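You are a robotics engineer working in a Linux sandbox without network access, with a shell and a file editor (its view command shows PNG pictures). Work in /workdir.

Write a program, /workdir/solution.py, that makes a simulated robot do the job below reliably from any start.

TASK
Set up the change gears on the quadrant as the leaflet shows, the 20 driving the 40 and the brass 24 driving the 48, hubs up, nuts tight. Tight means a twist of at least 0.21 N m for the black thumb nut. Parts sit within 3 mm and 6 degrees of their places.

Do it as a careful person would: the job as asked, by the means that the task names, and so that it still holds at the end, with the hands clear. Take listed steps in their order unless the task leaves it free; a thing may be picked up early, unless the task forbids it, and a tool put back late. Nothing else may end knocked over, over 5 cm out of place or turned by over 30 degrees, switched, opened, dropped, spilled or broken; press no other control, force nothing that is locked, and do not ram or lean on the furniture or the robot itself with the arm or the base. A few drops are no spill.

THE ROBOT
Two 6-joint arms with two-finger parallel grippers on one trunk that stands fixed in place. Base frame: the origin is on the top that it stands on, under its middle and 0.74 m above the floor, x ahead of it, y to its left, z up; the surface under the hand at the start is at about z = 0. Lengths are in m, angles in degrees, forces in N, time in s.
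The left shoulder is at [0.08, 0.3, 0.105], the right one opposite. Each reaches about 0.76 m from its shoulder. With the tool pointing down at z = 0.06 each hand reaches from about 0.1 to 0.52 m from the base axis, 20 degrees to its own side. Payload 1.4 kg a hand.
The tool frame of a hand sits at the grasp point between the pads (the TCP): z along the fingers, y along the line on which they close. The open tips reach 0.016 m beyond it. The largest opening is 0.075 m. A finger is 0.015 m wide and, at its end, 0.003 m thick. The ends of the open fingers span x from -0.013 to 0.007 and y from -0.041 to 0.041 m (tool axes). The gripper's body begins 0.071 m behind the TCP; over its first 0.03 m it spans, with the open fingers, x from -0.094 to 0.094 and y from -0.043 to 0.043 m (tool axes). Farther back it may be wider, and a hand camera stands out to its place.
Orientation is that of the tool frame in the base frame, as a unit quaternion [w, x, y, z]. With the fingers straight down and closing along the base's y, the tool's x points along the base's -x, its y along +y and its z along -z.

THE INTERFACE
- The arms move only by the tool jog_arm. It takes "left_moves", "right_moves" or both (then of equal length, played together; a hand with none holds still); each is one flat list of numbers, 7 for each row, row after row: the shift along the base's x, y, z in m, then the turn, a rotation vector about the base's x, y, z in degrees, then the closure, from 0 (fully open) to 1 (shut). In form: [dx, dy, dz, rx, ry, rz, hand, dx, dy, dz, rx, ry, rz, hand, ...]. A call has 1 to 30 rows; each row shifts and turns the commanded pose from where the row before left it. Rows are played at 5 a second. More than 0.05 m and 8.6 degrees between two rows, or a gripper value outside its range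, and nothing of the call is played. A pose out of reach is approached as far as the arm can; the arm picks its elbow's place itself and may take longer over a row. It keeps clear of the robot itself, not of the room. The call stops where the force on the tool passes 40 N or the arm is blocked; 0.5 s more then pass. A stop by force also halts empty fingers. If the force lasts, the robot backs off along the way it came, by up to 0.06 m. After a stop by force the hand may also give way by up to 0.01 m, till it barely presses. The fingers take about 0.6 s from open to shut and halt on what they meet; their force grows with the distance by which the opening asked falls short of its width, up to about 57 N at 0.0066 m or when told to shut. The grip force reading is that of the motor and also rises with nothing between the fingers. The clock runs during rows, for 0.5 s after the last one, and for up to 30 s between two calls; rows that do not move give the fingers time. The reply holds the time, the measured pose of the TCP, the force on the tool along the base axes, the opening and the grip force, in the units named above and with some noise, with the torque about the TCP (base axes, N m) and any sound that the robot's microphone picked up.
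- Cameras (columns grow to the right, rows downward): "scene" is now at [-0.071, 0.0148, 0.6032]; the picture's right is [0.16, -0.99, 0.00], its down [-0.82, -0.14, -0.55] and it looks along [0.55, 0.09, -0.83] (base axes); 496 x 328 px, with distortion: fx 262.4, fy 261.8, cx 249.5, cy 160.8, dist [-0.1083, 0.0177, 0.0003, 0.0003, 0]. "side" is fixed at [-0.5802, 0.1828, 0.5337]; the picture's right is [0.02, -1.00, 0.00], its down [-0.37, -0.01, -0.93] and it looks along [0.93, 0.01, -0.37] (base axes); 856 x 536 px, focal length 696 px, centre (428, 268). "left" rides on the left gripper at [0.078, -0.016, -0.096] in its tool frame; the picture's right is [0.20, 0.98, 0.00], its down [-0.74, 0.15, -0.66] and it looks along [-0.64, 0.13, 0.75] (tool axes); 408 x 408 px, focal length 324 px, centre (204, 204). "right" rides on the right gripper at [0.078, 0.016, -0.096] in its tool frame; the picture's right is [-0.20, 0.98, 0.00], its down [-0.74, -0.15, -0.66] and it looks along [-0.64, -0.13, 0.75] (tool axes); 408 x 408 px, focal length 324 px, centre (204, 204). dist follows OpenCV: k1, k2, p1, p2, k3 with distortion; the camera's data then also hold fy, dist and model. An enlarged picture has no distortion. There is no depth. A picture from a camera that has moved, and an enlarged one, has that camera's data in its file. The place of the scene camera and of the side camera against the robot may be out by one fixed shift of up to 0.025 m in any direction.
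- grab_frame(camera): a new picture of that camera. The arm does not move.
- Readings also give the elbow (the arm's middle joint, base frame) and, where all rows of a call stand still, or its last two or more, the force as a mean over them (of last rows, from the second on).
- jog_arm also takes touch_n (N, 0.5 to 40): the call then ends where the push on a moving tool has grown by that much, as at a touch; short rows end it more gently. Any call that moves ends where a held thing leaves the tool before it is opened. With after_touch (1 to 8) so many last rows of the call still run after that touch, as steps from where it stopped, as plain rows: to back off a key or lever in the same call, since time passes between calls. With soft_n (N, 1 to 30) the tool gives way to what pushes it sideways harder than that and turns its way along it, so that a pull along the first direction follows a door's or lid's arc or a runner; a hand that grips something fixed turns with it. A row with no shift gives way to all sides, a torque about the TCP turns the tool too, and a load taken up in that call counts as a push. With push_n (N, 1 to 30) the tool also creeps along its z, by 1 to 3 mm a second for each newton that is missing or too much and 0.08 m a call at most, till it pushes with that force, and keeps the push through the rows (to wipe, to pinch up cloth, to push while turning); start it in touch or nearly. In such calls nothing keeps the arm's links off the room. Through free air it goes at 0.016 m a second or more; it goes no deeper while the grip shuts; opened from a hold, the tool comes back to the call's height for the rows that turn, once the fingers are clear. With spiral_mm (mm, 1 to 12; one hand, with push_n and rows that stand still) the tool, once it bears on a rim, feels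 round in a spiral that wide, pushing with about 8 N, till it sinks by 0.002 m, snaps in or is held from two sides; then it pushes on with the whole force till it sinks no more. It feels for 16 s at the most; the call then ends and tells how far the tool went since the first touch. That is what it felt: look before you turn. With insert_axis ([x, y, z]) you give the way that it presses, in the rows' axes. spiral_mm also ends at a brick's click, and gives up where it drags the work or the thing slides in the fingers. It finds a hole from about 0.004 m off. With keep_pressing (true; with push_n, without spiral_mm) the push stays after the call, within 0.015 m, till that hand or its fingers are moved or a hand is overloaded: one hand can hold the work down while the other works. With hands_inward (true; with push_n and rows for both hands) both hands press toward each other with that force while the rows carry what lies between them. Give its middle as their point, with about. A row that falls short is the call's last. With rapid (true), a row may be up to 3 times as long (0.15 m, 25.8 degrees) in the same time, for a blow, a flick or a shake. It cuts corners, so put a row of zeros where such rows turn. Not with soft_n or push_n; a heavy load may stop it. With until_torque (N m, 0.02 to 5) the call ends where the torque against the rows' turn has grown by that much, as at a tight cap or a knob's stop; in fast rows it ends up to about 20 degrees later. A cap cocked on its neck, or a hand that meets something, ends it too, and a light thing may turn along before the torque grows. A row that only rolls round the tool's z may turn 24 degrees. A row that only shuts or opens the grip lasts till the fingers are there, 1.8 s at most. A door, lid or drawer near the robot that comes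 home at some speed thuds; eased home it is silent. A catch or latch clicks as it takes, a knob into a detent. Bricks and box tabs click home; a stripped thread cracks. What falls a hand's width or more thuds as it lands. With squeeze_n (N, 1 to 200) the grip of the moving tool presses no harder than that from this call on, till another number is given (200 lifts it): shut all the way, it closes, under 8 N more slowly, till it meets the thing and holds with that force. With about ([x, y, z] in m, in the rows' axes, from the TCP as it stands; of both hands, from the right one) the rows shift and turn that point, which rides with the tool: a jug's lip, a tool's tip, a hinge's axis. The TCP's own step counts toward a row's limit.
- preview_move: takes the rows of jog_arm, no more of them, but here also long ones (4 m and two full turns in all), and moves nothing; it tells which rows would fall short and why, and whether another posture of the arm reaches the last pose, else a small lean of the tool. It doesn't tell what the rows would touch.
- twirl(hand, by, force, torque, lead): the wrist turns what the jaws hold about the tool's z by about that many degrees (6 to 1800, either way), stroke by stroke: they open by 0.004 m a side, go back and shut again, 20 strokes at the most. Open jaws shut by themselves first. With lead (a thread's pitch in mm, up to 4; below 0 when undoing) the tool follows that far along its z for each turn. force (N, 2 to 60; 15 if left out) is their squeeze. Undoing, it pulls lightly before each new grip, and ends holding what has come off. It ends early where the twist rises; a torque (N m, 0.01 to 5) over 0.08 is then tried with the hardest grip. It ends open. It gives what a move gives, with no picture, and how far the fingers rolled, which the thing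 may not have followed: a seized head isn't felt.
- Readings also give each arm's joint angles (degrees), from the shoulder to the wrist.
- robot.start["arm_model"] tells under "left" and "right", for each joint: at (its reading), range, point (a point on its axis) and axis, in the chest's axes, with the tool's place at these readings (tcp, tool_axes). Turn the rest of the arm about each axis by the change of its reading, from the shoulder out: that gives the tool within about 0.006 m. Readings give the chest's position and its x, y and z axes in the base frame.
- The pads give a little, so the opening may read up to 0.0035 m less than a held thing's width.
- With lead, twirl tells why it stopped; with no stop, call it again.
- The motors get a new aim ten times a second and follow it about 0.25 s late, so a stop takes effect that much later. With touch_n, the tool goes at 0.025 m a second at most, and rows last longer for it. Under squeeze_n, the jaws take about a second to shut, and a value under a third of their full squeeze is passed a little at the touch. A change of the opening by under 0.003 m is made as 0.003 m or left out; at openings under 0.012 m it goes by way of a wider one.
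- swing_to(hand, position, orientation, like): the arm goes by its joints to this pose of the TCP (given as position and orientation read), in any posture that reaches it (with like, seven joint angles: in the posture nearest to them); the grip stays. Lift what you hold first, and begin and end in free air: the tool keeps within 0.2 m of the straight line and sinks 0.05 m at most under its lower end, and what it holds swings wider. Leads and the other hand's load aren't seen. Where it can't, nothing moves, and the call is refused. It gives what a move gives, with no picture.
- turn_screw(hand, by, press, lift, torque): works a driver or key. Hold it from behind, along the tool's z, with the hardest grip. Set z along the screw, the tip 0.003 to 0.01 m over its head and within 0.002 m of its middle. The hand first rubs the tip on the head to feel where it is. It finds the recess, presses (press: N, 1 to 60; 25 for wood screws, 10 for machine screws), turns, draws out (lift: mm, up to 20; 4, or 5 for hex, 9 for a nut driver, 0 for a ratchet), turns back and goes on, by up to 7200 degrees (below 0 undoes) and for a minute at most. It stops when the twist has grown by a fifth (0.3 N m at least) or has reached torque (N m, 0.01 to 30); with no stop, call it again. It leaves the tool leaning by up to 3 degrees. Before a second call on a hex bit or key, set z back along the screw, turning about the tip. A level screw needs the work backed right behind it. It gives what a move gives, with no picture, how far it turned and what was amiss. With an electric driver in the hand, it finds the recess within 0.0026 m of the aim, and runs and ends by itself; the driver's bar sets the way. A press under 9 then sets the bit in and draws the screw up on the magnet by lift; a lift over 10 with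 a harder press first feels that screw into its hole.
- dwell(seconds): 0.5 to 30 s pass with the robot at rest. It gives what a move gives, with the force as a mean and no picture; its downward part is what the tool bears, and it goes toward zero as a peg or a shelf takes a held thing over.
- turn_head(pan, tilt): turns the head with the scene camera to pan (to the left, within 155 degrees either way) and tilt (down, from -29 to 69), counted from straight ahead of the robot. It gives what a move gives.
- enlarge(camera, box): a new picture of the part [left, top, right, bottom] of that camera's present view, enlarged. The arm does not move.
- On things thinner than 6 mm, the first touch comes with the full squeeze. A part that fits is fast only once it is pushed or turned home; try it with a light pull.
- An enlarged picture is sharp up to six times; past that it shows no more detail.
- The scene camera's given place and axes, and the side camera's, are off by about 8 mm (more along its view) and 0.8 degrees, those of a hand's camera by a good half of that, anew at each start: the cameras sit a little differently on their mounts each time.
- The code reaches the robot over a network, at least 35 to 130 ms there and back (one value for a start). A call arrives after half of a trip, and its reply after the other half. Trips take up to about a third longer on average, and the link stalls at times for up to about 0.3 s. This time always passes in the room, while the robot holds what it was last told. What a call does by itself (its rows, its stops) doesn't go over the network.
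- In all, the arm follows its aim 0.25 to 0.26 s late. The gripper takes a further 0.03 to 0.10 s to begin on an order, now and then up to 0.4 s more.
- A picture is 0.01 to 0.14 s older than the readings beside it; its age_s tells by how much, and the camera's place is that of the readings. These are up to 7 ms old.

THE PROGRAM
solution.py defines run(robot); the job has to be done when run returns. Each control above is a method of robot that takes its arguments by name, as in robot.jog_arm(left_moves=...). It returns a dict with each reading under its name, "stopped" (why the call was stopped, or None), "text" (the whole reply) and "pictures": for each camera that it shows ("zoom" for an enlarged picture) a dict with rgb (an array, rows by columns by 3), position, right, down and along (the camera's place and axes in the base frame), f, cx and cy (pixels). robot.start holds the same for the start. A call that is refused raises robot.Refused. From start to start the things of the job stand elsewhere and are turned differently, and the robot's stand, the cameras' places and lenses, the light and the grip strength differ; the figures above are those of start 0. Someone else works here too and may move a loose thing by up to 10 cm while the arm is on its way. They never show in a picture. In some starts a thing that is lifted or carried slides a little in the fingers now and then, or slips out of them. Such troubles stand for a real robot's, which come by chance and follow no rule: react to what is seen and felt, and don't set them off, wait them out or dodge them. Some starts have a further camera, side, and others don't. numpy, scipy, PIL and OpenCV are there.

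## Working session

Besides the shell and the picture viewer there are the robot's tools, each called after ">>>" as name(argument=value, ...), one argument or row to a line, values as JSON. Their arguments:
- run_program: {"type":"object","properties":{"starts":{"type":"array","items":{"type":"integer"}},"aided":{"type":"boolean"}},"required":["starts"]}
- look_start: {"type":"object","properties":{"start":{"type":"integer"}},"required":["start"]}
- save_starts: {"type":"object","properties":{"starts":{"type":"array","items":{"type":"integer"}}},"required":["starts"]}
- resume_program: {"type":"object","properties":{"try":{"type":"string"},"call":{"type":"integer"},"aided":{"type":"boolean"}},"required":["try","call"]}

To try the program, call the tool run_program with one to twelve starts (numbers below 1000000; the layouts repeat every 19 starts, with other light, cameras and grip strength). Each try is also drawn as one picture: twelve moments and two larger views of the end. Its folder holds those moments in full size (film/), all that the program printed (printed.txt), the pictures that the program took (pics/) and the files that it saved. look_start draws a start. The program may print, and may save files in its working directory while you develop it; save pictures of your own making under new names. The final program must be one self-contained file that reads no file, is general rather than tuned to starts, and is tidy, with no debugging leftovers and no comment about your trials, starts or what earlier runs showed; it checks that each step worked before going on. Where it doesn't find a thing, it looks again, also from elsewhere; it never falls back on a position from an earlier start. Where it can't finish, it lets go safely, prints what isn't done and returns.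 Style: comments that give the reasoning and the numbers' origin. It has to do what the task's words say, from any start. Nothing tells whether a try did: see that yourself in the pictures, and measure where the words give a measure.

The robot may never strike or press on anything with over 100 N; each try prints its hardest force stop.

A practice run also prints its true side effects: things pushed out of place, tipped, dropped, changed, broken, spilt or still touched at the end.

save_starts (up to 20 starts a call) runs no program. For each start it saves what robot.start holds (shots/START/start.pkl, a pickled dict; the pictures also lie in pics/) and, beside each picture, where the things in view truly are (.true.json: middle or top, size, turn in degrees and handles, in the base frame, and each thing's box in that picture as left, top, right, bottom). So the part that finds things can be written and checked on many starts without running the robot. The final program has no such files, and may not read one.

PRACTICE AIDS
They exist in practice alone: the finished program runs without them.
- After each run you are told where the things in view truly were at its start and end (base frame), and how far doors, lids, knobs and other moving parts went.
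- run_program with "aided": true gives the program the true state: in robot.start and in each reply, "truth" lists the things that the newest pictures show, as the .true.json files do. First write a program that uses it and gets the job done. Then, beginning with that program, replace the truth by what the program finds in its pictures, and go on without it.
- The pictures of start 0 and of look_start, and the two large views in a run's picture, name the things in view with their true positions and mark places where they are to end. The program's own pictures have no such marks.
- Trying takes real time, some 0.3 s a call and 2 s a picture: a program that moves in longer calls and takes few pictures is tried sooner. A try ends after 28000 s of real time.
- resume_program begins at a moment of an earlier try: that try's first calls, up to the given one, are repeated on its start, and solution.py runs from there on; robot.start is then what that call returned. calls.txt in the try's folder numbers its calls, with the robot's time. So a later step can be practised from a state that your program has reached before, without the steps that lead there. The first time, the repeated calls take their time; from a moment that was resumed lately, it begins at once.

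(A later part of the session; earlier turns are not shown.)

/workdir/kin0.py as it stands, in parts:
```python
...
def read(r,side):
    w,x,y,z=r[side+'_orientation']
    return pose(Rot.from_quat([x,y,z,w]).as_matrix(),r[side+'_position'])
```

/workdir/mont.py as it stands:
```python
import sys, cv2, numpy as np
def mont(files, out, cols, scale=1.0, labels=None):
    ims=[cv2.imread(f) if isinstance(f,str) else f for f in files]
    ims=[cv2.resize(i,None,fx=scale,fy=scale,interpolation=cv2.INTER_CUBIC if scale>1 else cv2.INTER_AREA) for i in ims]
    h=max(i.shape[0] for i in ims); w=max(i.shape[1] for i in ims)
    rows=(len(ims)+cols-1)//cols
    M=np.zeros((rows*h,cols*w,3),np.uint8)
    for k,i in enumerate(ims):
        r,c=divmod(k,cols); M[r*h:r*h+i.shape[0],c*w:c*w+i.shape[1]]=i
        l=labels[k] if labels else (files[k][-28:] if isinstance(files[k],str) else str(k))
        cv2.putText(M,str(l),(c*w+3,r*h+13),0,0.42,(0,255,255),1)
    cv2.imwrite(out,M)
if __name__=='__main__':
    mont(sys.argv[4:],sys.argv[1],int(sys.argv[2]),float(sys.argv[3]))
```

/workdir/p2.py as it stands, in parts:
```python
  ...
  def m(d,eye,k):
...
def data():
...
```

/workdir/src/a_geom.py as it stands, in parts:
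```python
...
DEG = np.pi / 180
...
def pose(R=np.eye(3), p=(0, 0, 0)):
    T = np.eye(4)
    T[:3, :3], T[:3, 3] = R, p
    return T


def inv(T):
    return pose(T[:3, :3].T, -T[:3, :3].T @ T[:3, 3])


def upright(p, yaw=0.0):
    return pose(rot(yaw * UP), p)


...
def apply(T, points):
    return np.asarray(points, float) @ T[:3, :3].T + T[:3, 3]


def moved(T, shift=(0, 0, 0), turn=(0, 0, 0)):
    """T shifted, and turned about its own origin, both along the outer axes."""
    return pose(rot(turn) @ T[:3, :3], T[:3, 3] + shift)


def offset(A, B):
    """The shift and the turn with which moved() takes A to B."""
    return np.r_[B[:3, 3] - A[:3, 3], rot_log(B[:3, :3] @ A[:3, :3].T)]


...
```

View /workdir/my/m1.png

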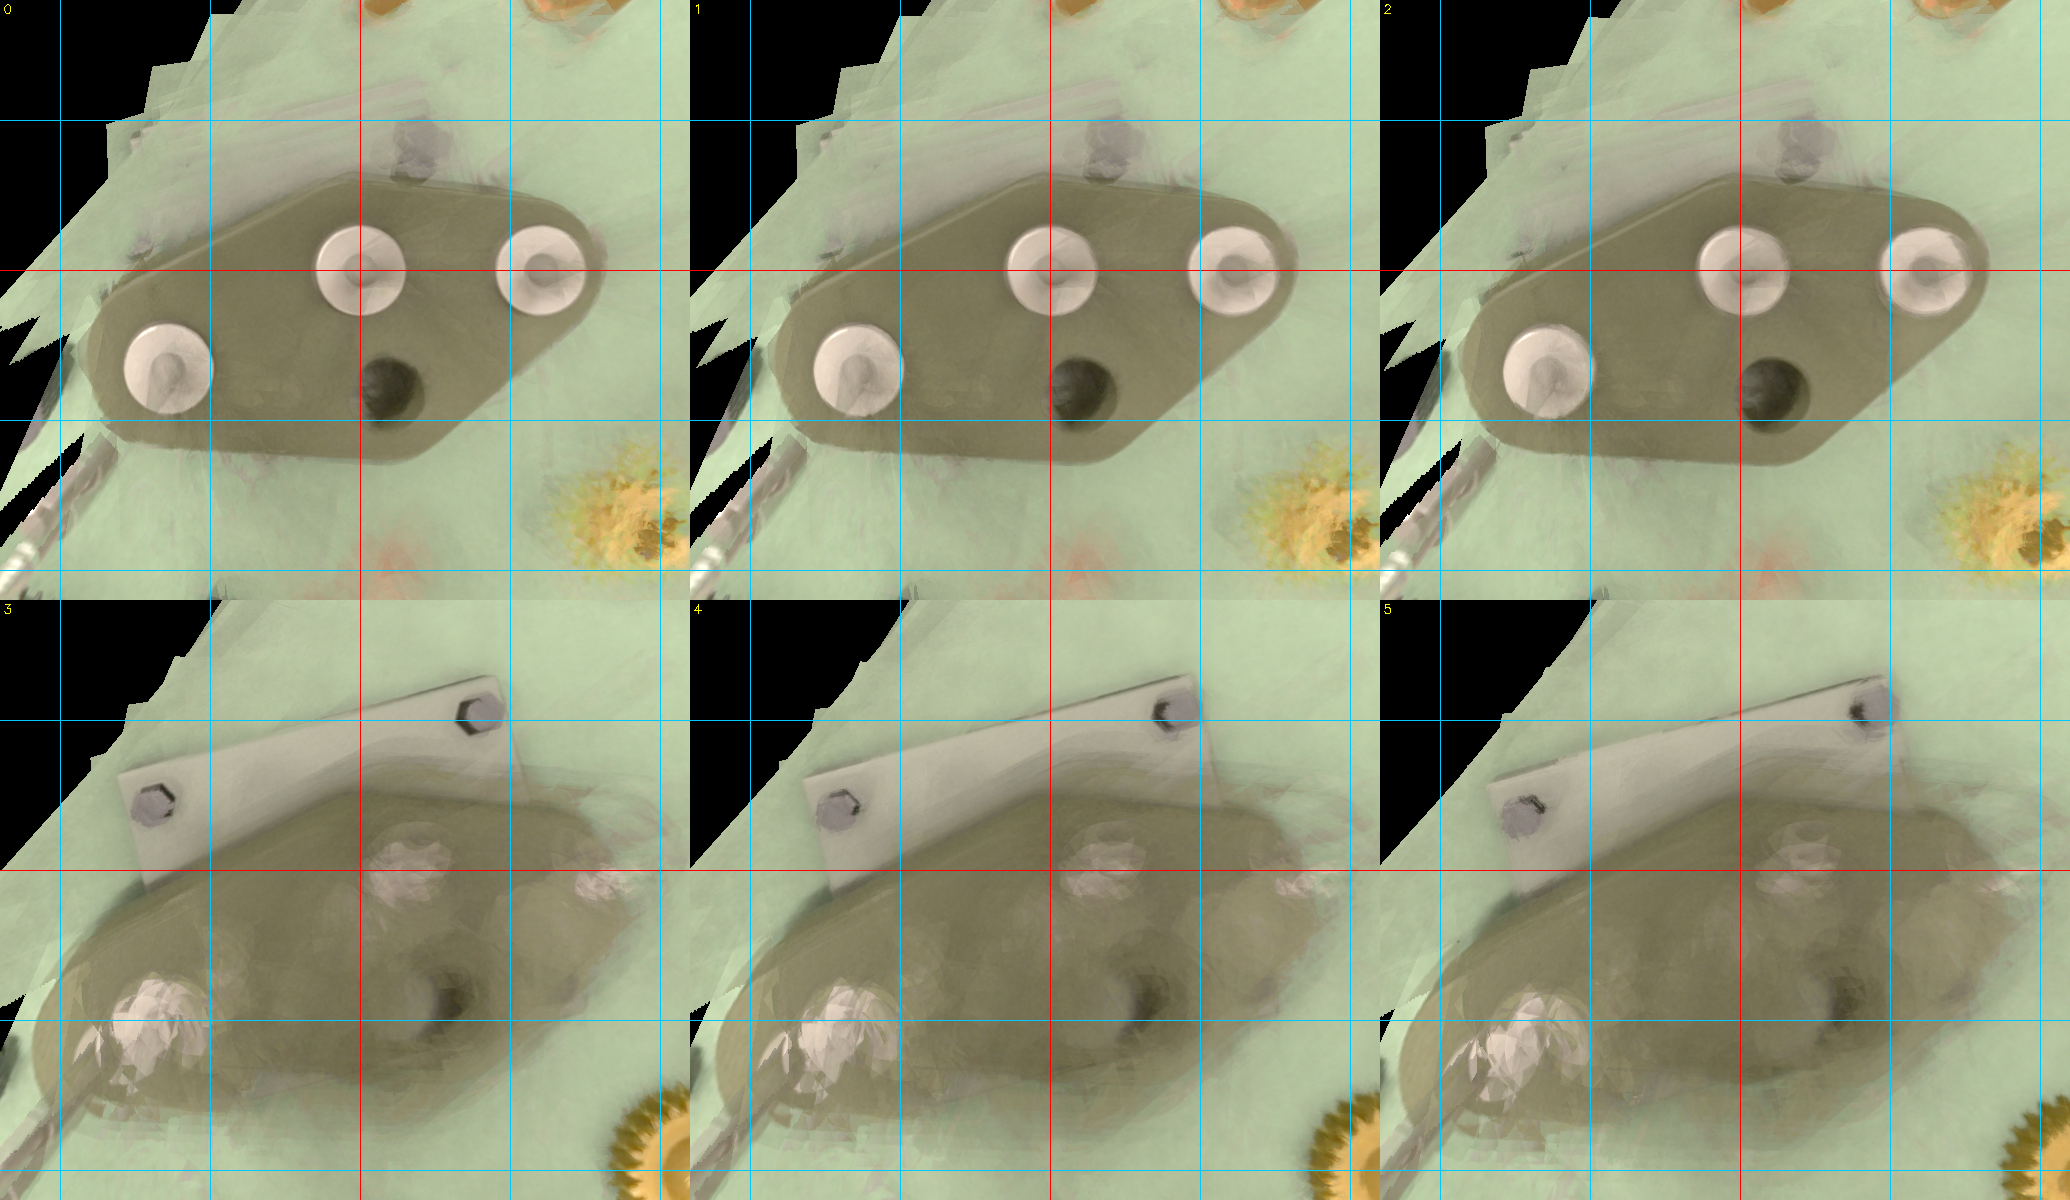

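View /workdir/my/m2.png

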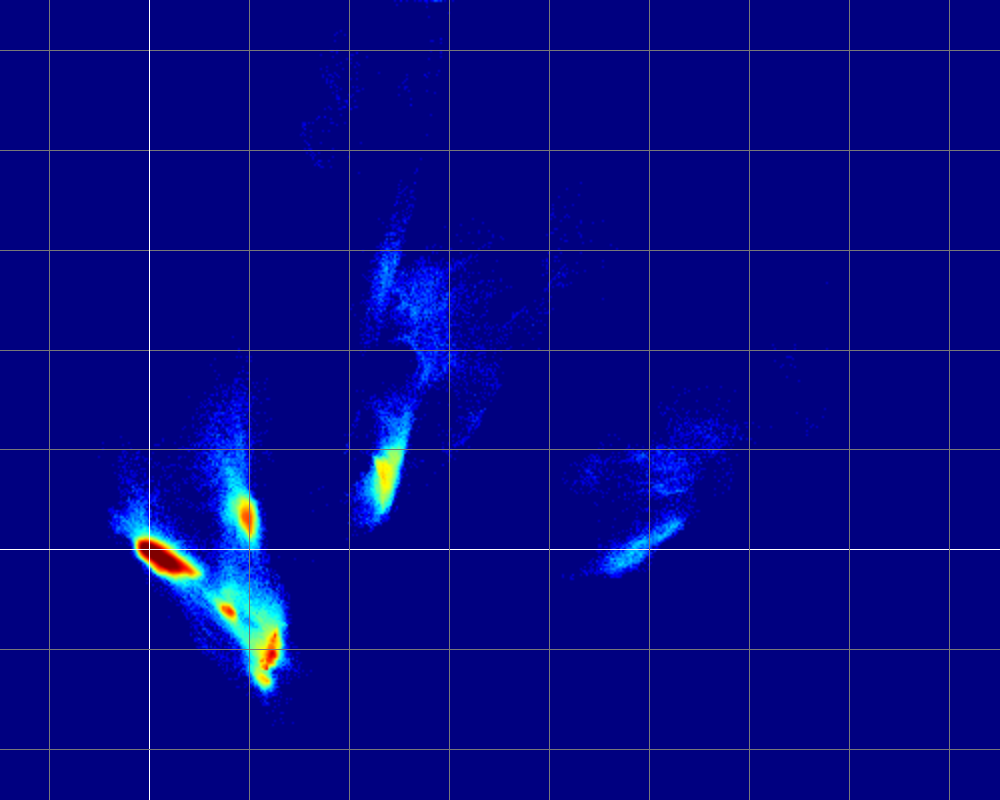

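```bash
cd /workdir; cat > src/b_shapes.py <<'E'
# ---------------------------------------------------------------------------
# What the things look like. All sizes were measured in enlarged pictures.
# ---------------------------------------------------------------------------

SPACING = 1.5  # between the points that stand for an edge


def circle(radius, z, x=0.0, y=0.0):
    """Edge points, one row each: the place and the edge's direction."""
    a = np.linspace(0, 2 * np.pi, max(12, round(2 * np.pi * radius / SPACING)), endpoint=False)
    c, s = np.cos(a), np.sin(a)
    return np.c_[x + radius * c, y + radius * s, z + 0 * a, -s, c, 0 * a]


def line(*corners, spacing=SPACING):
    """Edge points along straight lines from corner to corner."""
    rows = []
    for a, b in zip(np.array(corners, float), np.array(corners[1:], float)):
        length = np.linalg.norm(b - a)
        count = max(1, round(length / spacing))
        rows += [np.r_[a + (b - a) * (k + 0.5) / count, (b - a) / length] for k in range(count)]
    return np.array(rows)


def place_edges(T, edges):
    return np.c_[apply(T, edges[:, :3]), edges[:, 3:] @ T[:3, :3].T]


class Shape:
    """A turned part, standing on z = 0.

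    rings (radius, z) are its circular edges and walls (radius, from z, to z) its outlines.
    tubes (inner radius, outer radius, from z, to z) fill it, and hide what is behind them.
    marks are the edges that depend on how it is turned; the key or keyway is along +x.
    """

    def __init__(self, name, rings=(), walls=(), tubes=(), marks=(), colour="grey", teeth=0,
                 width=0.0, grip_z=0.0, squeeze=25):
        self.name, self.walls, self.tubes, self.colour, self.teeth = name, walls, tubes, colour, teeth
        self.rings = np.vstack([np.empty((0, 6))] + [circle(*ring) for ring in rings])
        self.marks = np.vstack([np.empty((0, 6)), *marks])
        self.radius = max([tube[1] for tube in tubes], default=0)
        self.height = max([tube[3] for tube in tubes], default=0)
        # Where it is gripped: the width there, the height of the finger tips, the force in N.
        self.width, self.grip_z, self.squeeze = width, grip_z, squeeze


# The keyway's mouth, and the foot of its 1 mm chamfer.
KEYWAY = np.vstack([line((9.6, 4, 20), (13.1, 4, 20), (13.1, -4, 20), (9.6, -4, 20), spacing=0.8),
                    line((9, 3, 19), (12.1, 3, 19), (12.1, -3, 19), (9, -3, 19), spacing=0.8)])
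KEY = np.vstack([line((11.9, y, 5), (11.9, y, 37.5), (9.1, y, 40.3)) for y in (-2.27, 2.27)]
                + [line((x, -2.2, z), (x, 2.2, z), spacing=0.7) for x, z in ((11.9, 37.5), (9.1, 40.3))])
TEETH_TOP = 11.0


def tooth_edges(count):
    """The teeth seen on the gear's face. Module 2: the pitch radius in mm is the tooth count."""
    flank = [(count - 2.2, 1.7), (count, 1.25), (count + 1.85, 0.55)]
    corners = flank + [(x, -y) for x, y in flank[::-1]]
    tooth = line(*[(x, y, TEETH_TOP - 0.1) for x, y in corners], spacing=3)
    root = np.array([[count - 2.7, 0, TEETH_TOP - 0.1, 0, 1, 0]])
    pitch = 2 * np.pi / count
    tooth = np.vstack([tooth, place_edges(upright((0, 0, 0), pitch / 2), root)])
    return np.vstack([place_edges(upright((0, 0, 0), k * pitch), tooth) for k in range(count)])


def gear(count, colour="grey"):
    return Shape(f"{count}-tooth gear",
                 rings=[(15.05, TEETH_TOP), (15, 19.6), (14.6, 20), (10.2, 20), (9.2, 19)],
                 walls=[(15, 12, 19)],
                 tubes=[(9.2, count + 2, 0, TEETH_TOP - 0.2), (9.2, 15, 0, 19), (10.2, 14.6, 19, 20)],
                 marks=[tooth_edges(count), KEYWAY], colour=colour, teeth=count,
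                 width=30, grip_z=TEETH_TOP + 1.5, squeeze=50 if count > 30 else 35)


GEAR_20, GEAR_24, GEAR_32, GEAR_40, GEAR_48 = gear(20), gear(24, "warm"), gear(32), gear(40), gear(48)
BUSH = Shape("bush", rings=[(13, 0.5), (13, 3.6), (9.05, 4), (9, 43.1), (8.2, 44), (7.2, 44), (6.2, 43)],
             walls=[(9, 6, 42)], tubes=[(6.2, 13, 0, 3.6), (6.2, 9, 0, 43), (7.2, 8.2, 43, 44)],
             marks=[KEY], colour="warm", width=18, grip_z=20)
SPACER = Shape("spacer", rings=[(16, 0.45), (16, 19.55), (15.55, 20), (10.25, 20), (9.25, 19)],
               walls=[(16, 1, 19)], tubes=[(9.25, 16, 0, 19), (10.25, 15.55, 19, 20)],
               marks=[KEYWAY], colour="red", width=32, grip_z=6)
WASHER = Shape("washer", rings=[(14, 0.4), (14, 4.6), (13.6, 5), (4.96, 5), (4.34, 4.4)],
               tubes=[(4.34, 14, 0, 4.4), (4.96, 13.6, 4.4, 5)], width=28, grip_z=0)
NUT = Shape("nut", rings=[(13.8, 6.8), (13.8, 17.3), (13.2, 18), (5.2, 18), (4.2, 17)],
            walls=[(13.9, 8, 16.5)], tubes=[(4.2, 9, 0, 6.8), (4.2, 13.8, 6.8, 17), (5.2, 13.2, 17, 18)],
            width=28, grip_z=6.5)
PEG_SEAT = 20.0  # a washer on the peg strip lies this high

# A stud stands on its collar: a 12 mm shaft, then an M8 thread.
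SHOULDER_Z, STUD_TOP = 43.7, 60.4
STUD = Shape("stud", rings=[(15, -0.75), (6.1, 0), (6, SHOULDER_Z), (2.9, STUD_TOP)],
             walls=[(6, 2, 42), (4, 47, 58)],
             tubes=[(0, 15, -3, -0.8), (0, 6, 0, SHOULDER_Z), (0, 4, SHOULDER_Z, 59.3), (0, 2.9, 59.3, STUD_TOP)])

# The quadrant's frame has its origin on the collar of the middle stud.
COLLAR_Z = 35.0  # above the table
STUDS = {"A": (60.4, 0.0, 0.0), "B": (0.0, 0.0, 0.0), "C": (-64.45, -32.86, 0.0)}
PLATE_Z = -3.0
PLATE_CORNERS = [(60.4, 0, 22), (0, 0, 32), (-64.45, -32.86, 27), (11.5, -41, 24)]  # x, y, radius
FOOT_CORNERS = np.array([(-80, 32), (46, 65), (71, -32), (-55, -65)])


def plate_edges():
    """The outline of the quadrant's plate, which wraps its four round corners, and the hole in it."""
    corners = np.vstack([circle(r, PLATE_Z, x, y) for x, y, r in PLATE_CORNERS])[:, :2]
    hull = cv2.convexHull(corners.astype(np.float32))[:, 0]
    outline = line(*[(x, y, PLATE_Z) for x, y in (*hull, hull[0])])
    return np.vstack([outline[::2], circle(12, PLATE_Z, *PLATE_CORNERS[3][:2])])


PLATE = Shape("plate", marks=[plate_edges()])

# The fingers in the tool's frame, with y counted from the gripping face.
TIP_Z, TIP_X = 12.5, 5.8
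FINGER_BACK = [(-6.2, 0, TIP_Z), (-10.1, 0, 8.5), (-20.5, 0, -4), (-35.3, 0, -25)]
FINGER_FRONT = [(TIP_X, 0, TIP_Z), (TIP_X, 2.5, TIP_Z), (TIP_X, 4.9, 0), (TIP_X, 7.5, -15)]
FINGER_ROOT = [(TIP_X, 0, -60), (TIP_X, 25, -60), (-70, 0, -55), (-70, 25, -60)]


def finger(points, side, opening):
    return [(x, side * (y + opening / 2), z) for x, y, z in points]


class Thing:
    """A shape at a pose. Its marks count only when it is known how it is turned."""

    def __init__(self, shape, T, turned=False):
        self.shape, self.T, self.turned = shape, T, turned

    @property
    def place(self):
        return self.T[:3, 3]

    def edges(self, eye):
        rows = [self.shape.rings] + [self.shape.marks] * self.turned
        x, y, _ = apply(inv(self.T), eye)
        for radius, low, high in self.shape.walls:
            for side in (-1, 1):
                a = np.arctan2(y, x) + side * np.arccos(min(1, radius / np.hypot(x, y)))
                rows.append(line(*[(radius * np.cos(a), radius * np.sin(a), z) for z in (low, high)]))
        return place_edges(self.T, np.vstack(rows))

    def hides(self, points, eye):
        """Whether the ray from each point to the eye runs through one of the tubes."""
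        start = apply(inv(self.T), points)
        ray = apply(inv(self.T), eye) - start
        ray[np.abs(ray) < 1e-9] = 1e-9
        nearest = -(start[:, :2] * ray[:, :2]).sum(1) / (ray[:, :2] ** 2).sum(1)
        hidden = np.zeros(len(points), bool)
        for inner, outer, low, high in self.shape.tubes:
            a, b = np.sort(np.clip([(z - start[:, 2]) / ray[:, 2] for z in (low + 0.05, high - 0.05)], 0, 1), 0)
            r = [np.hypot(*(start[:, :2] + t[:, None] * ray[:, :2]).T) for t in (a, b, np.clip(nearest, a, b))]
            hidden |= (b > a) & (r[2] < outer - 0.05) & (np.maximum(r[0], r[1]) > inner + 0.05)
        return hidden

    def hulls(self):
        """Point sets whose convex hulls fill it."""
        return [apply(self.T, np.vstack([circle(outer, z)[:, :3] for z in (low, high)]))
                for _, outer, low, high in self.shape.tubes]


def visible_edges(things, eye):
    edges = np.vstack([thing.edges(eye) for thing in things])
    for thing in things:
        edges = edges[~thing.hides(edges[:, :3], eye)]
    return edges


E
cat > src/c_vision.py <<'E'
# ---------------------------------------------------------------------------
# Pictures
# ---------------------------------------------------------------------------

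# Materials by log(red / green) and log(blue / green), counted from the green cloth of the same
# picture, which takes out the camera's colour cast. "warm" is wood, copper and brass.
MATERIALS = [("cloth", 0.03, 0.01), ("grey", 0.19, 0.15), ("grey", 0.25, 0.25),
             ("olive", 0.2, -0.08), ("olive", 0.16, -0.25), ("red", 0.95, -0.05),
             ("warm", 0.47, -0.15), ("warm", 0.62, -0.4), ("warm", 0.4, -0.6)]
DIRECTIONS = 12  # bins for the direction of an edge


class View:
    """A picture, and the pose T of its camera: x to the right, y down, z along the view."""

    def __init__(self, picture, T):
        self.rgb, self.f, self.T = picture["rgb"], picture["f"], T
        self.centre = np.array([picture["cx"], picture["cy"]]) - 0.5
        self.size = np.array(self.rgb.shape[1::-1])
        self.covered = np.zeros(self.rgb.shape[:2], np.uint8)
        # The square root gives edges in shadow as much weight as bright ones.
        self.root = np.sqrt(self.rgb.astype(np.float32) + 4)
        self.cache = {}

    @property
    def eye(self):
        return self.T[:3, 3]

    def pixels(self, points):
        X = apply(inv(self.T), points)
        return self.centre + self.f * X[..., :2] / np.maximum(X[..., 2:], 1)

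    def ground(self, pixels, z):
        """The points at height z that the pixels show."""
        rays = np.insert((np.asarray(pixels) - self.centre) / self.f, 2, 1, -1) @ self.T[:3, :3].T
        return self.eye + rays * (z - self.eye[2]) / np.minimum(rays[..., 2:], -0.01)

    def mm_per_pixel(self, point):
        return max(apply(inv(self.T), point)[2], 30) / self.f

    def project(self, edges):
        """Pixels of edge points, and the directions across the edge there."""
        u = self.pixels(edges[:, :3])
        along = self.pixels(edges[:, :3] + 0.01 * edges[:, 3:]) - u
        return u, along[:, ::-1] * [1, -1] / (np.linalg.norm(along, axis=1, keepdims=True) + 1e-12)

    def paint(self, image, hulls, corner=(0, 0), value=1):
        for points in hulls:
            points = points[apply(inv(self.T), points)[:, 2] > 15]
            if len(points) > 2:
                hull = cv2.convexHull(np.round(8 * (self.pixels(points) - corner)).astype(np.int32))
                cv2.fillConvexPoly(image, hull, value, shift=3)
        return image

    def cover(self, hulls):
        """Marks what stands in the way, with a rim of four pixels."""
        self.covered |= cv2.dilate(self.paint(np.zeros_like(self.covered), hulls), np.ones((9, 9)))

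    def shows(self, pixels):
        x, y = np.clip(np.round(pixels), 0, self.size - 1).astype(int).T
        return ((pixels > 3) & (pixels < self.size - 4)).all(1) & (self.covered[y, x] == 0)

    def slopes(self, blur, scale=1.0):
        """Gradients of the three colours along x and y, in units of the picture's own grain."""
        if (blur, scale) not in self.cache:
            image = cv2.resize(self.root, None, fx=scale, fy=scale, interpolation=cv2.INTER_AREA)
            image = cv2.GaussianBlur(image, (0, 0), blur)
            g = np.dstack([cv2.Sobel(image, cv2.CV_32F, *order, ksize=1) / 2 for order in ((1, 0), (0, 1))])
            grain = np.percentile(np.linalg.norm(g[::3, ::3], axis=2), 35)
            self.cache[blur, scale] = g / max(grain, 0.02)
        return self.cache[blur, scale]

    def across(self, pixels, normals, steps, blur=0.8):
        """Edge strength along the normals, averaged over three pixels of the edge's length."""
        g, total = self.slopes(blur), 0
        for k in (-1.5, 0, 1.5):
            start = pixels + k * normals[:, ::-1] * [-1, 1]
            at = (start[:, None] + normals[:, None] * steps[:, None]).astype(np.float32)
            for i in (0, 1):
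                part = np.ascontiguousarray(g[..., 3 * i:3 * i + 3])
                total = total + cv2.remap(part, at, None, cv2.INTER_LINEAR) * normals[:, i, None, None]
        return np.linalg.norm(total, axis=2) / 3

    def edge_maps(self, scale):
        """For each direction, 0 to 1: how clearly an edge across it passes each pixel."""
        if scale not in self.cache:
            g = self.slopes(0.9, scale)
            G = [np.linalg.norm(g[..., :3] * np.float32(np.cos(a)) + g[..., 3:] * np.float32(np.sin(a)), axis=2)
                 for a in np.arange(DIRECTIONS) * np.pi / DIRECTIONS]
            G = [np.maximum(G[k] - G[k - DIRECTIONS // 2], 0) for k in range(DIRECTIONS)]
            self.cache[scale] = np.array([cv2.GaussianBlur(e / (e + 3), (0, 0), 0.7) for e in G])
        return self.cache[scale]

    def chroma(self):
        L = np.log(cv2.GaussianBlur(self.rgb.astype(np.float32), (0, 0), 1.2) + 3)
        return L[..., [0, 2]] - L[..., 1:2]

    def material(self, name):
        """Where the picture shows that material. An eighth of the picture has to be cloth."""
        if "material" not in self.cache:
            chroma = self.chroma()
            lit = chroma[self.rgb[..., 1] > 25]
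            chroma -= np.median(lit[lit[:, 0] <= np.percentile(lit[:, 0], 20)], 0) if len(lit) else 0
            self.cache["material"] = np.argmin([((chroma - np.float32(m[1:])) ** 2).sum(2) for m in MATERIALS], 0)
        return np.array([m[0] == name for m in MATERIALS], np.uint8)[self.cache["material"]]


def search(view, guesses, pivot, spread):
    """Tries each guess (a list of things) at every shift in the picture, within spread mm or so.

    Returns the best guess's index, its shift in the world, and its score.
    """
    mm = view.mm_per_pixel(pivot)
    scale = round(min(1.0, mm / max(0.3, spread / 25)), 1) or 0.1
    reach = int(2.5 * spread * scale / mm) + 2
    pad = reach + 1
    maps = np.pad(view.edge_maps(scale), ((0, 0), (pad, pad), (pad, pad)))
    steps = np.arange(-reach, reach + 1) * mm / scale
    penalty = 0.015 * (steps ** 2 + steps[:, None] ** 2) / spread ** 2
    best = (0, np.zeros(3), -1.0)
    for index, things in enumerate(guesses):
        u, n = view.project(visible_edges(things, view.eye))
        seen = view.shows(u)
        if seen.sum() < 20:
            continue
        bins = np.round(np.arctan2(n[:, 1], n[:, 0]) / np.pi * DIRECTIONS).astype(int) % DIRECTIONS
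        corners = np.round((u[seen] + 0.5) * scale - 0.5).astype(int) + pad - reach
        total = sum(maps[k, y:y + len(steps), x:x + len(steps)] for k, (x, y) in zip(bins[seen], corners))
        score = total / (seen.sum() + 10) - penalty
        if score.max() > best[2]:
            y, x = np.unravel_index(score.argmax(), score.shape)
            best = (index, view.T[:3, :2] @ steps[[x, y]], score.max())
    return best


class Fit:
    """Moves things, as one body, onto the edges in a picture.

    expected is where the body's frame T should be, and sigma its doubt (shift, then turn).
    The result is T, its covariance, and the share of the edges that the picture bears out.
    """

    def __init__(self, view, things, T, expected, sigma):
        local = [(thing, inv(T) @ thing.T) for thing in things]
        mm = view.mm_per_pixel(T[:3, 3])
        # Blur and chamfers leave the apparent size in doubt by about 0.15 mm, and with it the range.
        # A seventh unknown, a false shift along the line of sight, takes that up.
        size = np.std(visible_edges(things, view.eye)[:, :3], 0).max() * 1.4
        sight = (T[:3, 3] - view.eye) * 0.15 / size
        prior = np.diag(1 / np.r_[sigma, 1.0] ** 2)
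        x = np.r_[offset(expected, T), 0.0]
        H, self.share = prior, 0.0
        for window in (1.0, 0.8, 0.6, 0.45, 0.3, 0.3, 0.3):
            seeming = moved(expected, x[:3] + x[6] * sight, x[3:6])
            edges = visible_edges([Thing(t.shape, seeming @ L, t.turned) for t, L in local], view.eye)
            u, n = view.project(edges)
            seen = view.shows(u)
            if seen.sum() < 20:
                break
            P, u, n = edges[seen, :3], u[seen], n[seen]
            reach = max(window / mm, 1.5 + 1.5 * window)
            miss, weight = nearest_edges(view, u, n, reach)
            weight /= (1 + (miss / (0.35 * reach)) ** 2) ** 2
            normal = np.stack([((view.pixels(P + 0.01 * e) - u) * n).sum(1) / 0.01 for e in np.eye(3)], 1)
            J = np.c_[normal, np.cross(P - seeming[:3, 3], normal), normal @ sight]
            # Neighbouring points err together, so four of them count as one measurement.
            Jw = J * (weight / 4 / (0.3 ** 2 + (0.05 / mm) ** 2))[:, None]
            H = Jw.T @ J + prior
            x += np.linalg.solve(H, Jw.T @ miss - prior @ x)
            self.share = weight.mean()
        self.T, self.covariance = moved(expected, x[:3], x[3:6]), np.linalg.inv(H)[:6, :6]
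        self.seeming = moved(self.T, x[6] * sight)


def nearest_edges(view, pixels, normals, reach):
    """How far along its normal each pixel is from an edge, and how clear that edge is, 0 to 1."""
    steps = np.arange(-np.ceil(reach) - 1, np.ceil(reach) + 1.1, 0.5)
    g = view.across(pixels, normals, steps)
    peaks = g[:, 1:-1] * ((g[:, 1:-1] >= g[:, 2:]) & (g[:, 1:-1] > g[:, :-2]))
    i = (np.minimum(peaks, 10) * np.exp(-(steps[1:-1] / reach) ** 2)).argmax(1)
    k = np.arange(len(pixels))
    a, b, c = g[k, i], g[k, i + 1], g[k, i + 2]
    between = np.clip(0.25 * (a - c) / np.minimum(a - 2 * b + c, -1e-6), -0.5, 0.5)
    return steps[i + 1] + between, np.clip((peaks[k, i] - 1) / 3, 0, 1)


def locate(view, things, T, sigma, turns=(0.0,)):
    """Searches for a body whose frame is about T, at each of the turns about its axis, and fits it."""
    sight = (T[:3, 3] - view.eye) / np.linalg.norm(T[:3, 3] - view.eye)
    depth = np.linalg.norm(sight * sigma[:3])
    ranges = np.arange(-(depth // 2), depth // 2 + 1) * 4.0
    frames = [moved(T, sight * d) @ upright((0, 0, 0), turn) for d in ranges for turn in turns]
    guesses = [[Thing(t.shape, F @ inv(T) @ t.T, t.turned) for t in things] for F in frames]
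    index, shift, _ = search(view, guesses, T[:3, 3], max(sigma[:3]))
    found = [Thing(t.shape, moved(t.T, shift), t.turned) for t in guesses[index]]
    return Fit(view, found, moved(frames[index], shift), T @ upright((0, 0, 0), turns[index % len(turns)]), sigma)


def edge_strength(view, edges):
    """0 to 1 for each edge point; not a number where the picture does not show it."""
    u, n = view.project(edges)
    g = view.across(u, n, np.array([-1.0, 0, 1]) * max(0.7, 0.15 / view.mm_per_pixel(edges[0, :3]))).max(1)
    return np.where(view.shows(u), g / (g + 4), np.nan)


E
cat > t8.py <<'E'
exec(open('src/a_geom.py').read()+open('src/b_shapes.py').read()+open('src/c_vision.py').read())
import p2,time
from mont import mont
K={'keyed bush':BUSH,'red gear spacer':SPACER,'gear washer':WASHER,'black thumb nut':NUT,'forty tooth gear':GEAR_40,'forty-eight tooth gear':GEAR_48,'twenty-four tooth gear':GEAR_24,'twenty tooth gear':GEAR_20}
def draw(v,things,im=None):
    im=(255*(v.rgb[:,:,::-1]/255.)**.6).astype(np.uint8) if im is None else im
    u,n=v.project(visible_edges(things,v.eye))
    for p in u[v.shows(u)]: cv2.circle(im,tuple((p*16).astype(int)),10,(255,255,0),-1,cv2.LINE_AA,4)
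    return im
def cases():
    for name,v0,C,W,q,run in p2.data(): yield K[name],View(dict(rgb=v0.rgb,f=v0.f,cx=v0.c[0]+.5,cy=v0.c[1]+.5),C),W
if __name__=='__main__':
  ims=[]; out=[]
  for S,v,W in cases():
    t0=time.time(); sig=np.array([5,5,2,.006,.006,.2])
    if S.teeth:
        Z=Shape('t',rings=[(15.05, TEETH_TOP), (15, 19.6), (14.6, 20), (10.2, 20), (9.2, 19)],walls=S.walls,tubes=S.tubes,marks=[tooth_edges(S.teeth)])
        f=locate(v,[Thing(Z,W,True)],W,sig,np.arange(-3,3)/6*2*np.pi/S.teeth)
    else: f=locate(v,[Thing(S,W)],W,sig)
    d=v.eye-W[:3,3]
    print(len(ims),S.name,'el %.0f'%(np.arcsin(d[2]/np.linalg.norm(d))/DEG),'share %.2f'%f.share,(offset(W,f.T)*[1,1,1,57,57,57]).round(1),'range %.1f'%(np.linalg.norm(f.seeming[:3,3]-v.eye)-np.linalg.norm(d)),np.sqrt(np.diag(f.covariance))[:3].round(2),'%.1fs'%(time.time()-t0))
    ims.append(draw(v,[Thing(S,f.seeming,S not in(NUT,WASHER))])); out.append(f.seeming)
  mont(ims,'my/m1.png',9,0.55); import pickle; pickle.dump(out,open('my/fits.pkl','wb'))
E
python3 t8.py
```

```text
0 bush el 63 share 0.57 [-1.7  2.8 -3.   0.8  0.1 -0. ] range 3.9 [0.35 0.31 0.93] 0.1s
1 washer el 61 share 0.74 [ 1.  -0.5 -0.6 -0.2  0.2 -0. ] range 1.8 [0.65 0.44 1.39] 0.1s
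2 bush el 63 share 0.66 [-0.1  2.6 -3.   0.5 -0.2 -0. ] range 4.1 [0.44 0.19 0.94] 0.1s
3 washer el 61 share 0.78 [ 1.7 -0.7 -0.1 -0.2  0.2  0. ] range 1.1 [0.6  0.5  1.39] 0.1s
4 bush el 62 share 0.59 [-0.6  1.7 -3.2  0.4 -0.2 -0. ] range 3.8 [0.46 0.13 0.93] 0.1s
5 washer el 62 share 0.77 [ 1.1 -0.9  0.3 -0.2  0.3 -0. ] range 0.2 [0.53 0.55 1.38] 0.1s
6 40-tooth gear el 49 share 0.41 [-0.8  1.6 -2.4  0.2  0.1 -0.2] range 2.2 [0.58 0.24 0.74] 0.2s
7 24-tooth gear el 50 share 0.43 [-0.4  2.  -1.2 -0.1 -0.2  0.5] range 1.2 [0.88 0.06 1.06] 0.1s
8 48-tooth gear el 51 share 0.52 [ 1.5 -0.1 -0.4 -0.6  0.   0.4] range 1.2 [0.4  0.3  0.61] 0.1s
9 spacer el 51 share 0.69 [ 1.7 -1.9  1.5 -0.7  0.4  0. ] range -0.5 [0.56 0.84 1.22] 0.1s
10 spacer el 50 share 0.67 [ 0.6  2.2 -1.4 -0.3 -0.  -0. ] range 2.1 [0.97 0.28 1.21] 0.1s
11 nut el 63 share 0.57 [ 0.1  0.6  0.6 -0.3 -0.3 -0. ] range -1.4 [0.68 0.31 1.43] 0.1s
12 nut el 50 share 0.56 [-0.8  1.9  0.6 -0.3 -0.2  0.1] range -2.3 [0.99 0.43 1.3 ] 0.1s
13 nut el 50 share 0.49 [-0.8 -0.4  2.2 -0.1 -0.1 -0. ] range -4.1 [0.74 0.82 1.31] 0.1s
14 bush el 66 share 0.70 [-1.9  1.5 -2.   0.3 -0.1  0. ] range 1.9 [0.41 0.12 0.97] 0.1s
15 washer el 64 share 0.76 [ 0.9  0.4  0.  -0.2  0.1 -0. ] range 0.1 [0.54 0.46 1.43] 0.1s
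16 bush el 53 share 0.61 [-0.6  3.7 -1.4  0.5 -0.5 -0.1] range 1.7 [0.63 0.16 0.86] 0.1s
17 washer el 63 share 0.77 [ 1.1 -0.5  0.4 -0.2  0.2 -0. ] range -0.3 [0.48 0.55 1.42] 0.1s
18 bush el 37 share 0.66 [-0.4  2.5 -0.9  0.2 -0.5  0. ] range 0.6 [0.87 0.08 0.68] 0.1s
19 washer el 63 share 0.76 [ 1.3 -1.1  0.9 -0.2  0.3  0. ] range -0.9 [0.46 0.58 1.42] 0.1s
20 20-tooth gear el 49 share 0.38 [-4.5  3.1  2.2  0.3 -0.4 -0.1] range -3.6 [0.62 0.84 1.19] 0.1s
21 40-tooth gear el 62 share 0.44 [-1.8  1.1 -2.4 -0.2  0.2  0. ] range 1.8 [0.42 0.04 0.84] 0.1s
22 24-tooth gear el 51 share 0.41 [-0.3  2.1  1.  -0.1 -0.   0.5] range -1.7 [0.88 0.14 1.08] 0.1s
23 48-tooth gear el 51 share 0.55 [ 0.4 -0.   0.1 -0.6 -0.2  0.6] range 0.1 [0.44 0.26 0.64] 0.1s
24 spacer el 36 share 0.62 [ 1.7 -1.1  2.9 -0.8  0.1 -0. ] range -2.0 [0.85 1.24 1.05] 0.1s
25 spacer el 46 share 0.68 [ 1.5 -1.5  1.2 -0.6  0.1 -0. ] range -0.2 [0.63 1.02 1.22] 0.1s
26 nut el 57 share 0.43 [-0.6  0.5  1.6 -0.2 -0.1  0.2] range -3.9 [0.45 0.82 1.43] 0.1s
27 nut el 59 share 0.47 [-2.2  0.7  0.9 -0.3 -0.1  0.1] range -3.2 [0.57 0.66 1.44] 0.1s
28 nut el 62 share 0.45 [-1.9  1.9  0.7 -0.1 -0.2 -0. ] range -3.0 [0.67 0.37 1.45] 0.1s
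29 bush el 81 share 0.30 [-4.   3.3 -2.5 -0.5 -0.4 -0.2] range 3.1 [0.11 0.11 0.98] 0.1s
30 bush el 57 share 0.58 [-1.1  1.5 -2.6  0.2 -0.2 -0. ] range 2.4 [0.6  0.09 0.95] 0.1s
31 bush el 27 share 0.63 [-2.3 -0.2 -3.4 -0.  -0.  -0. ] range 0.4 [0.92 0.69 0.59] 0.1s
32 bush el 63 share 0.58 [-1.9  3.9 -1.3  0.7  0.1  0.1] range 3.4 [0.09 0.41 0.8 ] 0.1s
33 bush el 59 share 0.61 [-0.   0.9 -1.   0.2 -0.5  0. ] range 0.9 [0.47 0.26 0.91] 0.1s
34 bush el 27 share 0.64 [-1.7  4.  -2.9  0.2 -0.3 -0.1] range -2.0 [0.68 0.85 0.59] 0.1s
35 washer el 85 share 0.47 [ 1.9  1.6 -1.3 -0.  -0.2  0. ] range 3.1 [0.15 0.03 1.47] 0.1s
36 washer el 55 share 0.73 [-0.  -1.8  0.6 -0.4  0.2 -0. ] range 0.2 [0.08 0.89 1.23] 0.1s
37 washer el 22 share 0.80 [ 0.7  0.7  0.2 -0.8  0.2 -0. ] range -0.5 [0.91 1.62 0.73] 0.1s
38 20-tooth gear el 56 share 0.32 [-4.5  4.1  2.3  0.2 -0.5  0. ] range -4.7 [0.71 0.45 1.23] 0.1s
39 40-tooth gear el 84 share 0.41 [-3.8  2.4 -3.5 -0.1  0.5 -0.1] range 4.1 [0.08 0.04 0.91] 0.1s
40 40-tooth gear el 84 share 0.26 [-4.7  2.1  3.8 -0.1  0.3 -4.3] range -5.0 [0.11 0.11 0.89] 0.1s
41 40-tooth gear el 56 share 0.51 [-1.9  0.5 -2.5  0.   0.  -0. ] range 1.4 [0.4  0.29 0.75] 0.1s
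42 40-tooth gear el 56 share 0.27 [-3.7  1.6  0.3 -0.1  0.  -0.4] range -2.6 [0.41 0.3  0.75] 0.1s
43 24-tooth gear el 35 share 0.38 [-3.2 -0.2  0.3  0.  -0.4  0.7] range -2.8 [0.97 0.72 0.85] 0.1s
44 24-tooth gear el 30 share 0.42 [-3.   0.3  0.4  0.  -0.4  0.6] range -2.9 [1.35 0.73 0.9 ] 0.1s
45 48-tooth gear el 60 share 0.48 [-0.4 -1.2  0.1 -0.6 -0.2  0.5] range 0.3 [0.22 0.37 0.74] 0.1s
46 48-tooth gear el 60 share 0.36 [-1.1  0.2  2.4 -0.   0.  -1. ] range -2.9 [0.24 0.38 0.74] 0.1s
47 48-tooth gear el 58 share 0.53 [-0.3 -0.7  0.5 -0.6  0.   0.6] range -0.2 [0.1  0.42 0.67] 0.1s
48 48-tooth gear el 58 share 0.37 [ 0.2  1.4  3.5 -0.5  0.1  0.1] range -4.2 [0.12 0.45 0.68] 0.1s
49 48-tooth gear el 27 share 0.59 [-2.1  0.6 -0.6 -0.6 -0.1  0.7] range -1.6 [0.81 0.13 0.43] 0.2s
50 48-tooth gear el 27 share 0.43 [-3.2  0.8  0.  -0.7  0.1  0.5] range -3.0 [0.83 0.13 0.43] 0.1s
51 spacer el 71 share 0.67 [ 2.8  0.2  0.8 -0.5  0.2 -0. ] range -1.0 [0.5  0.22 1.51] 0.1s
52 nut el 70 share 0.45 [-0.9  2.1  0.9  0.1 -0.3  0. ] range -3.2 [0.58 0.09 1.6 ] 0.1s
53 nut el 49 share 0.58 [-2.4  1.8  0.5 -0.3 -0.3 -0. ] range -3.8 [1.14 0.46 1.44] 0.1s
```

```bash
cd /workdir; cat > t9.py <<'E'
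from t8 import *
import pickle
C=list(cases()); F=pickle.load(open('my/fits.pkl','rb')); ims=[]
for i in (30,32,53,42,46,38):
    S,v,W=C[i]; k=2; im=cv2.resize((255*(v.rgb[:,:,::-1]/255.)**.7).astype(np.uint8),None,fx=k,fy=k,interpolation=cv2.INTER_CUBIC)
    u,n=v.project(visible_edges([Thing(S,F[i],S not in(NUT,WASHER))],v.eye))
    for p in u[v.shows(u)]: cv2.circle(im,tuple((((p+.5)*k-.5)*16).astype(int)),14,(255,255,0),-1,cv2.LINE_AA,4)
    ims.append(im[100:716,100:716])
mont(ims,'my/m1.png',3)
E
python3 t9.py
```

```text
(no output)
```

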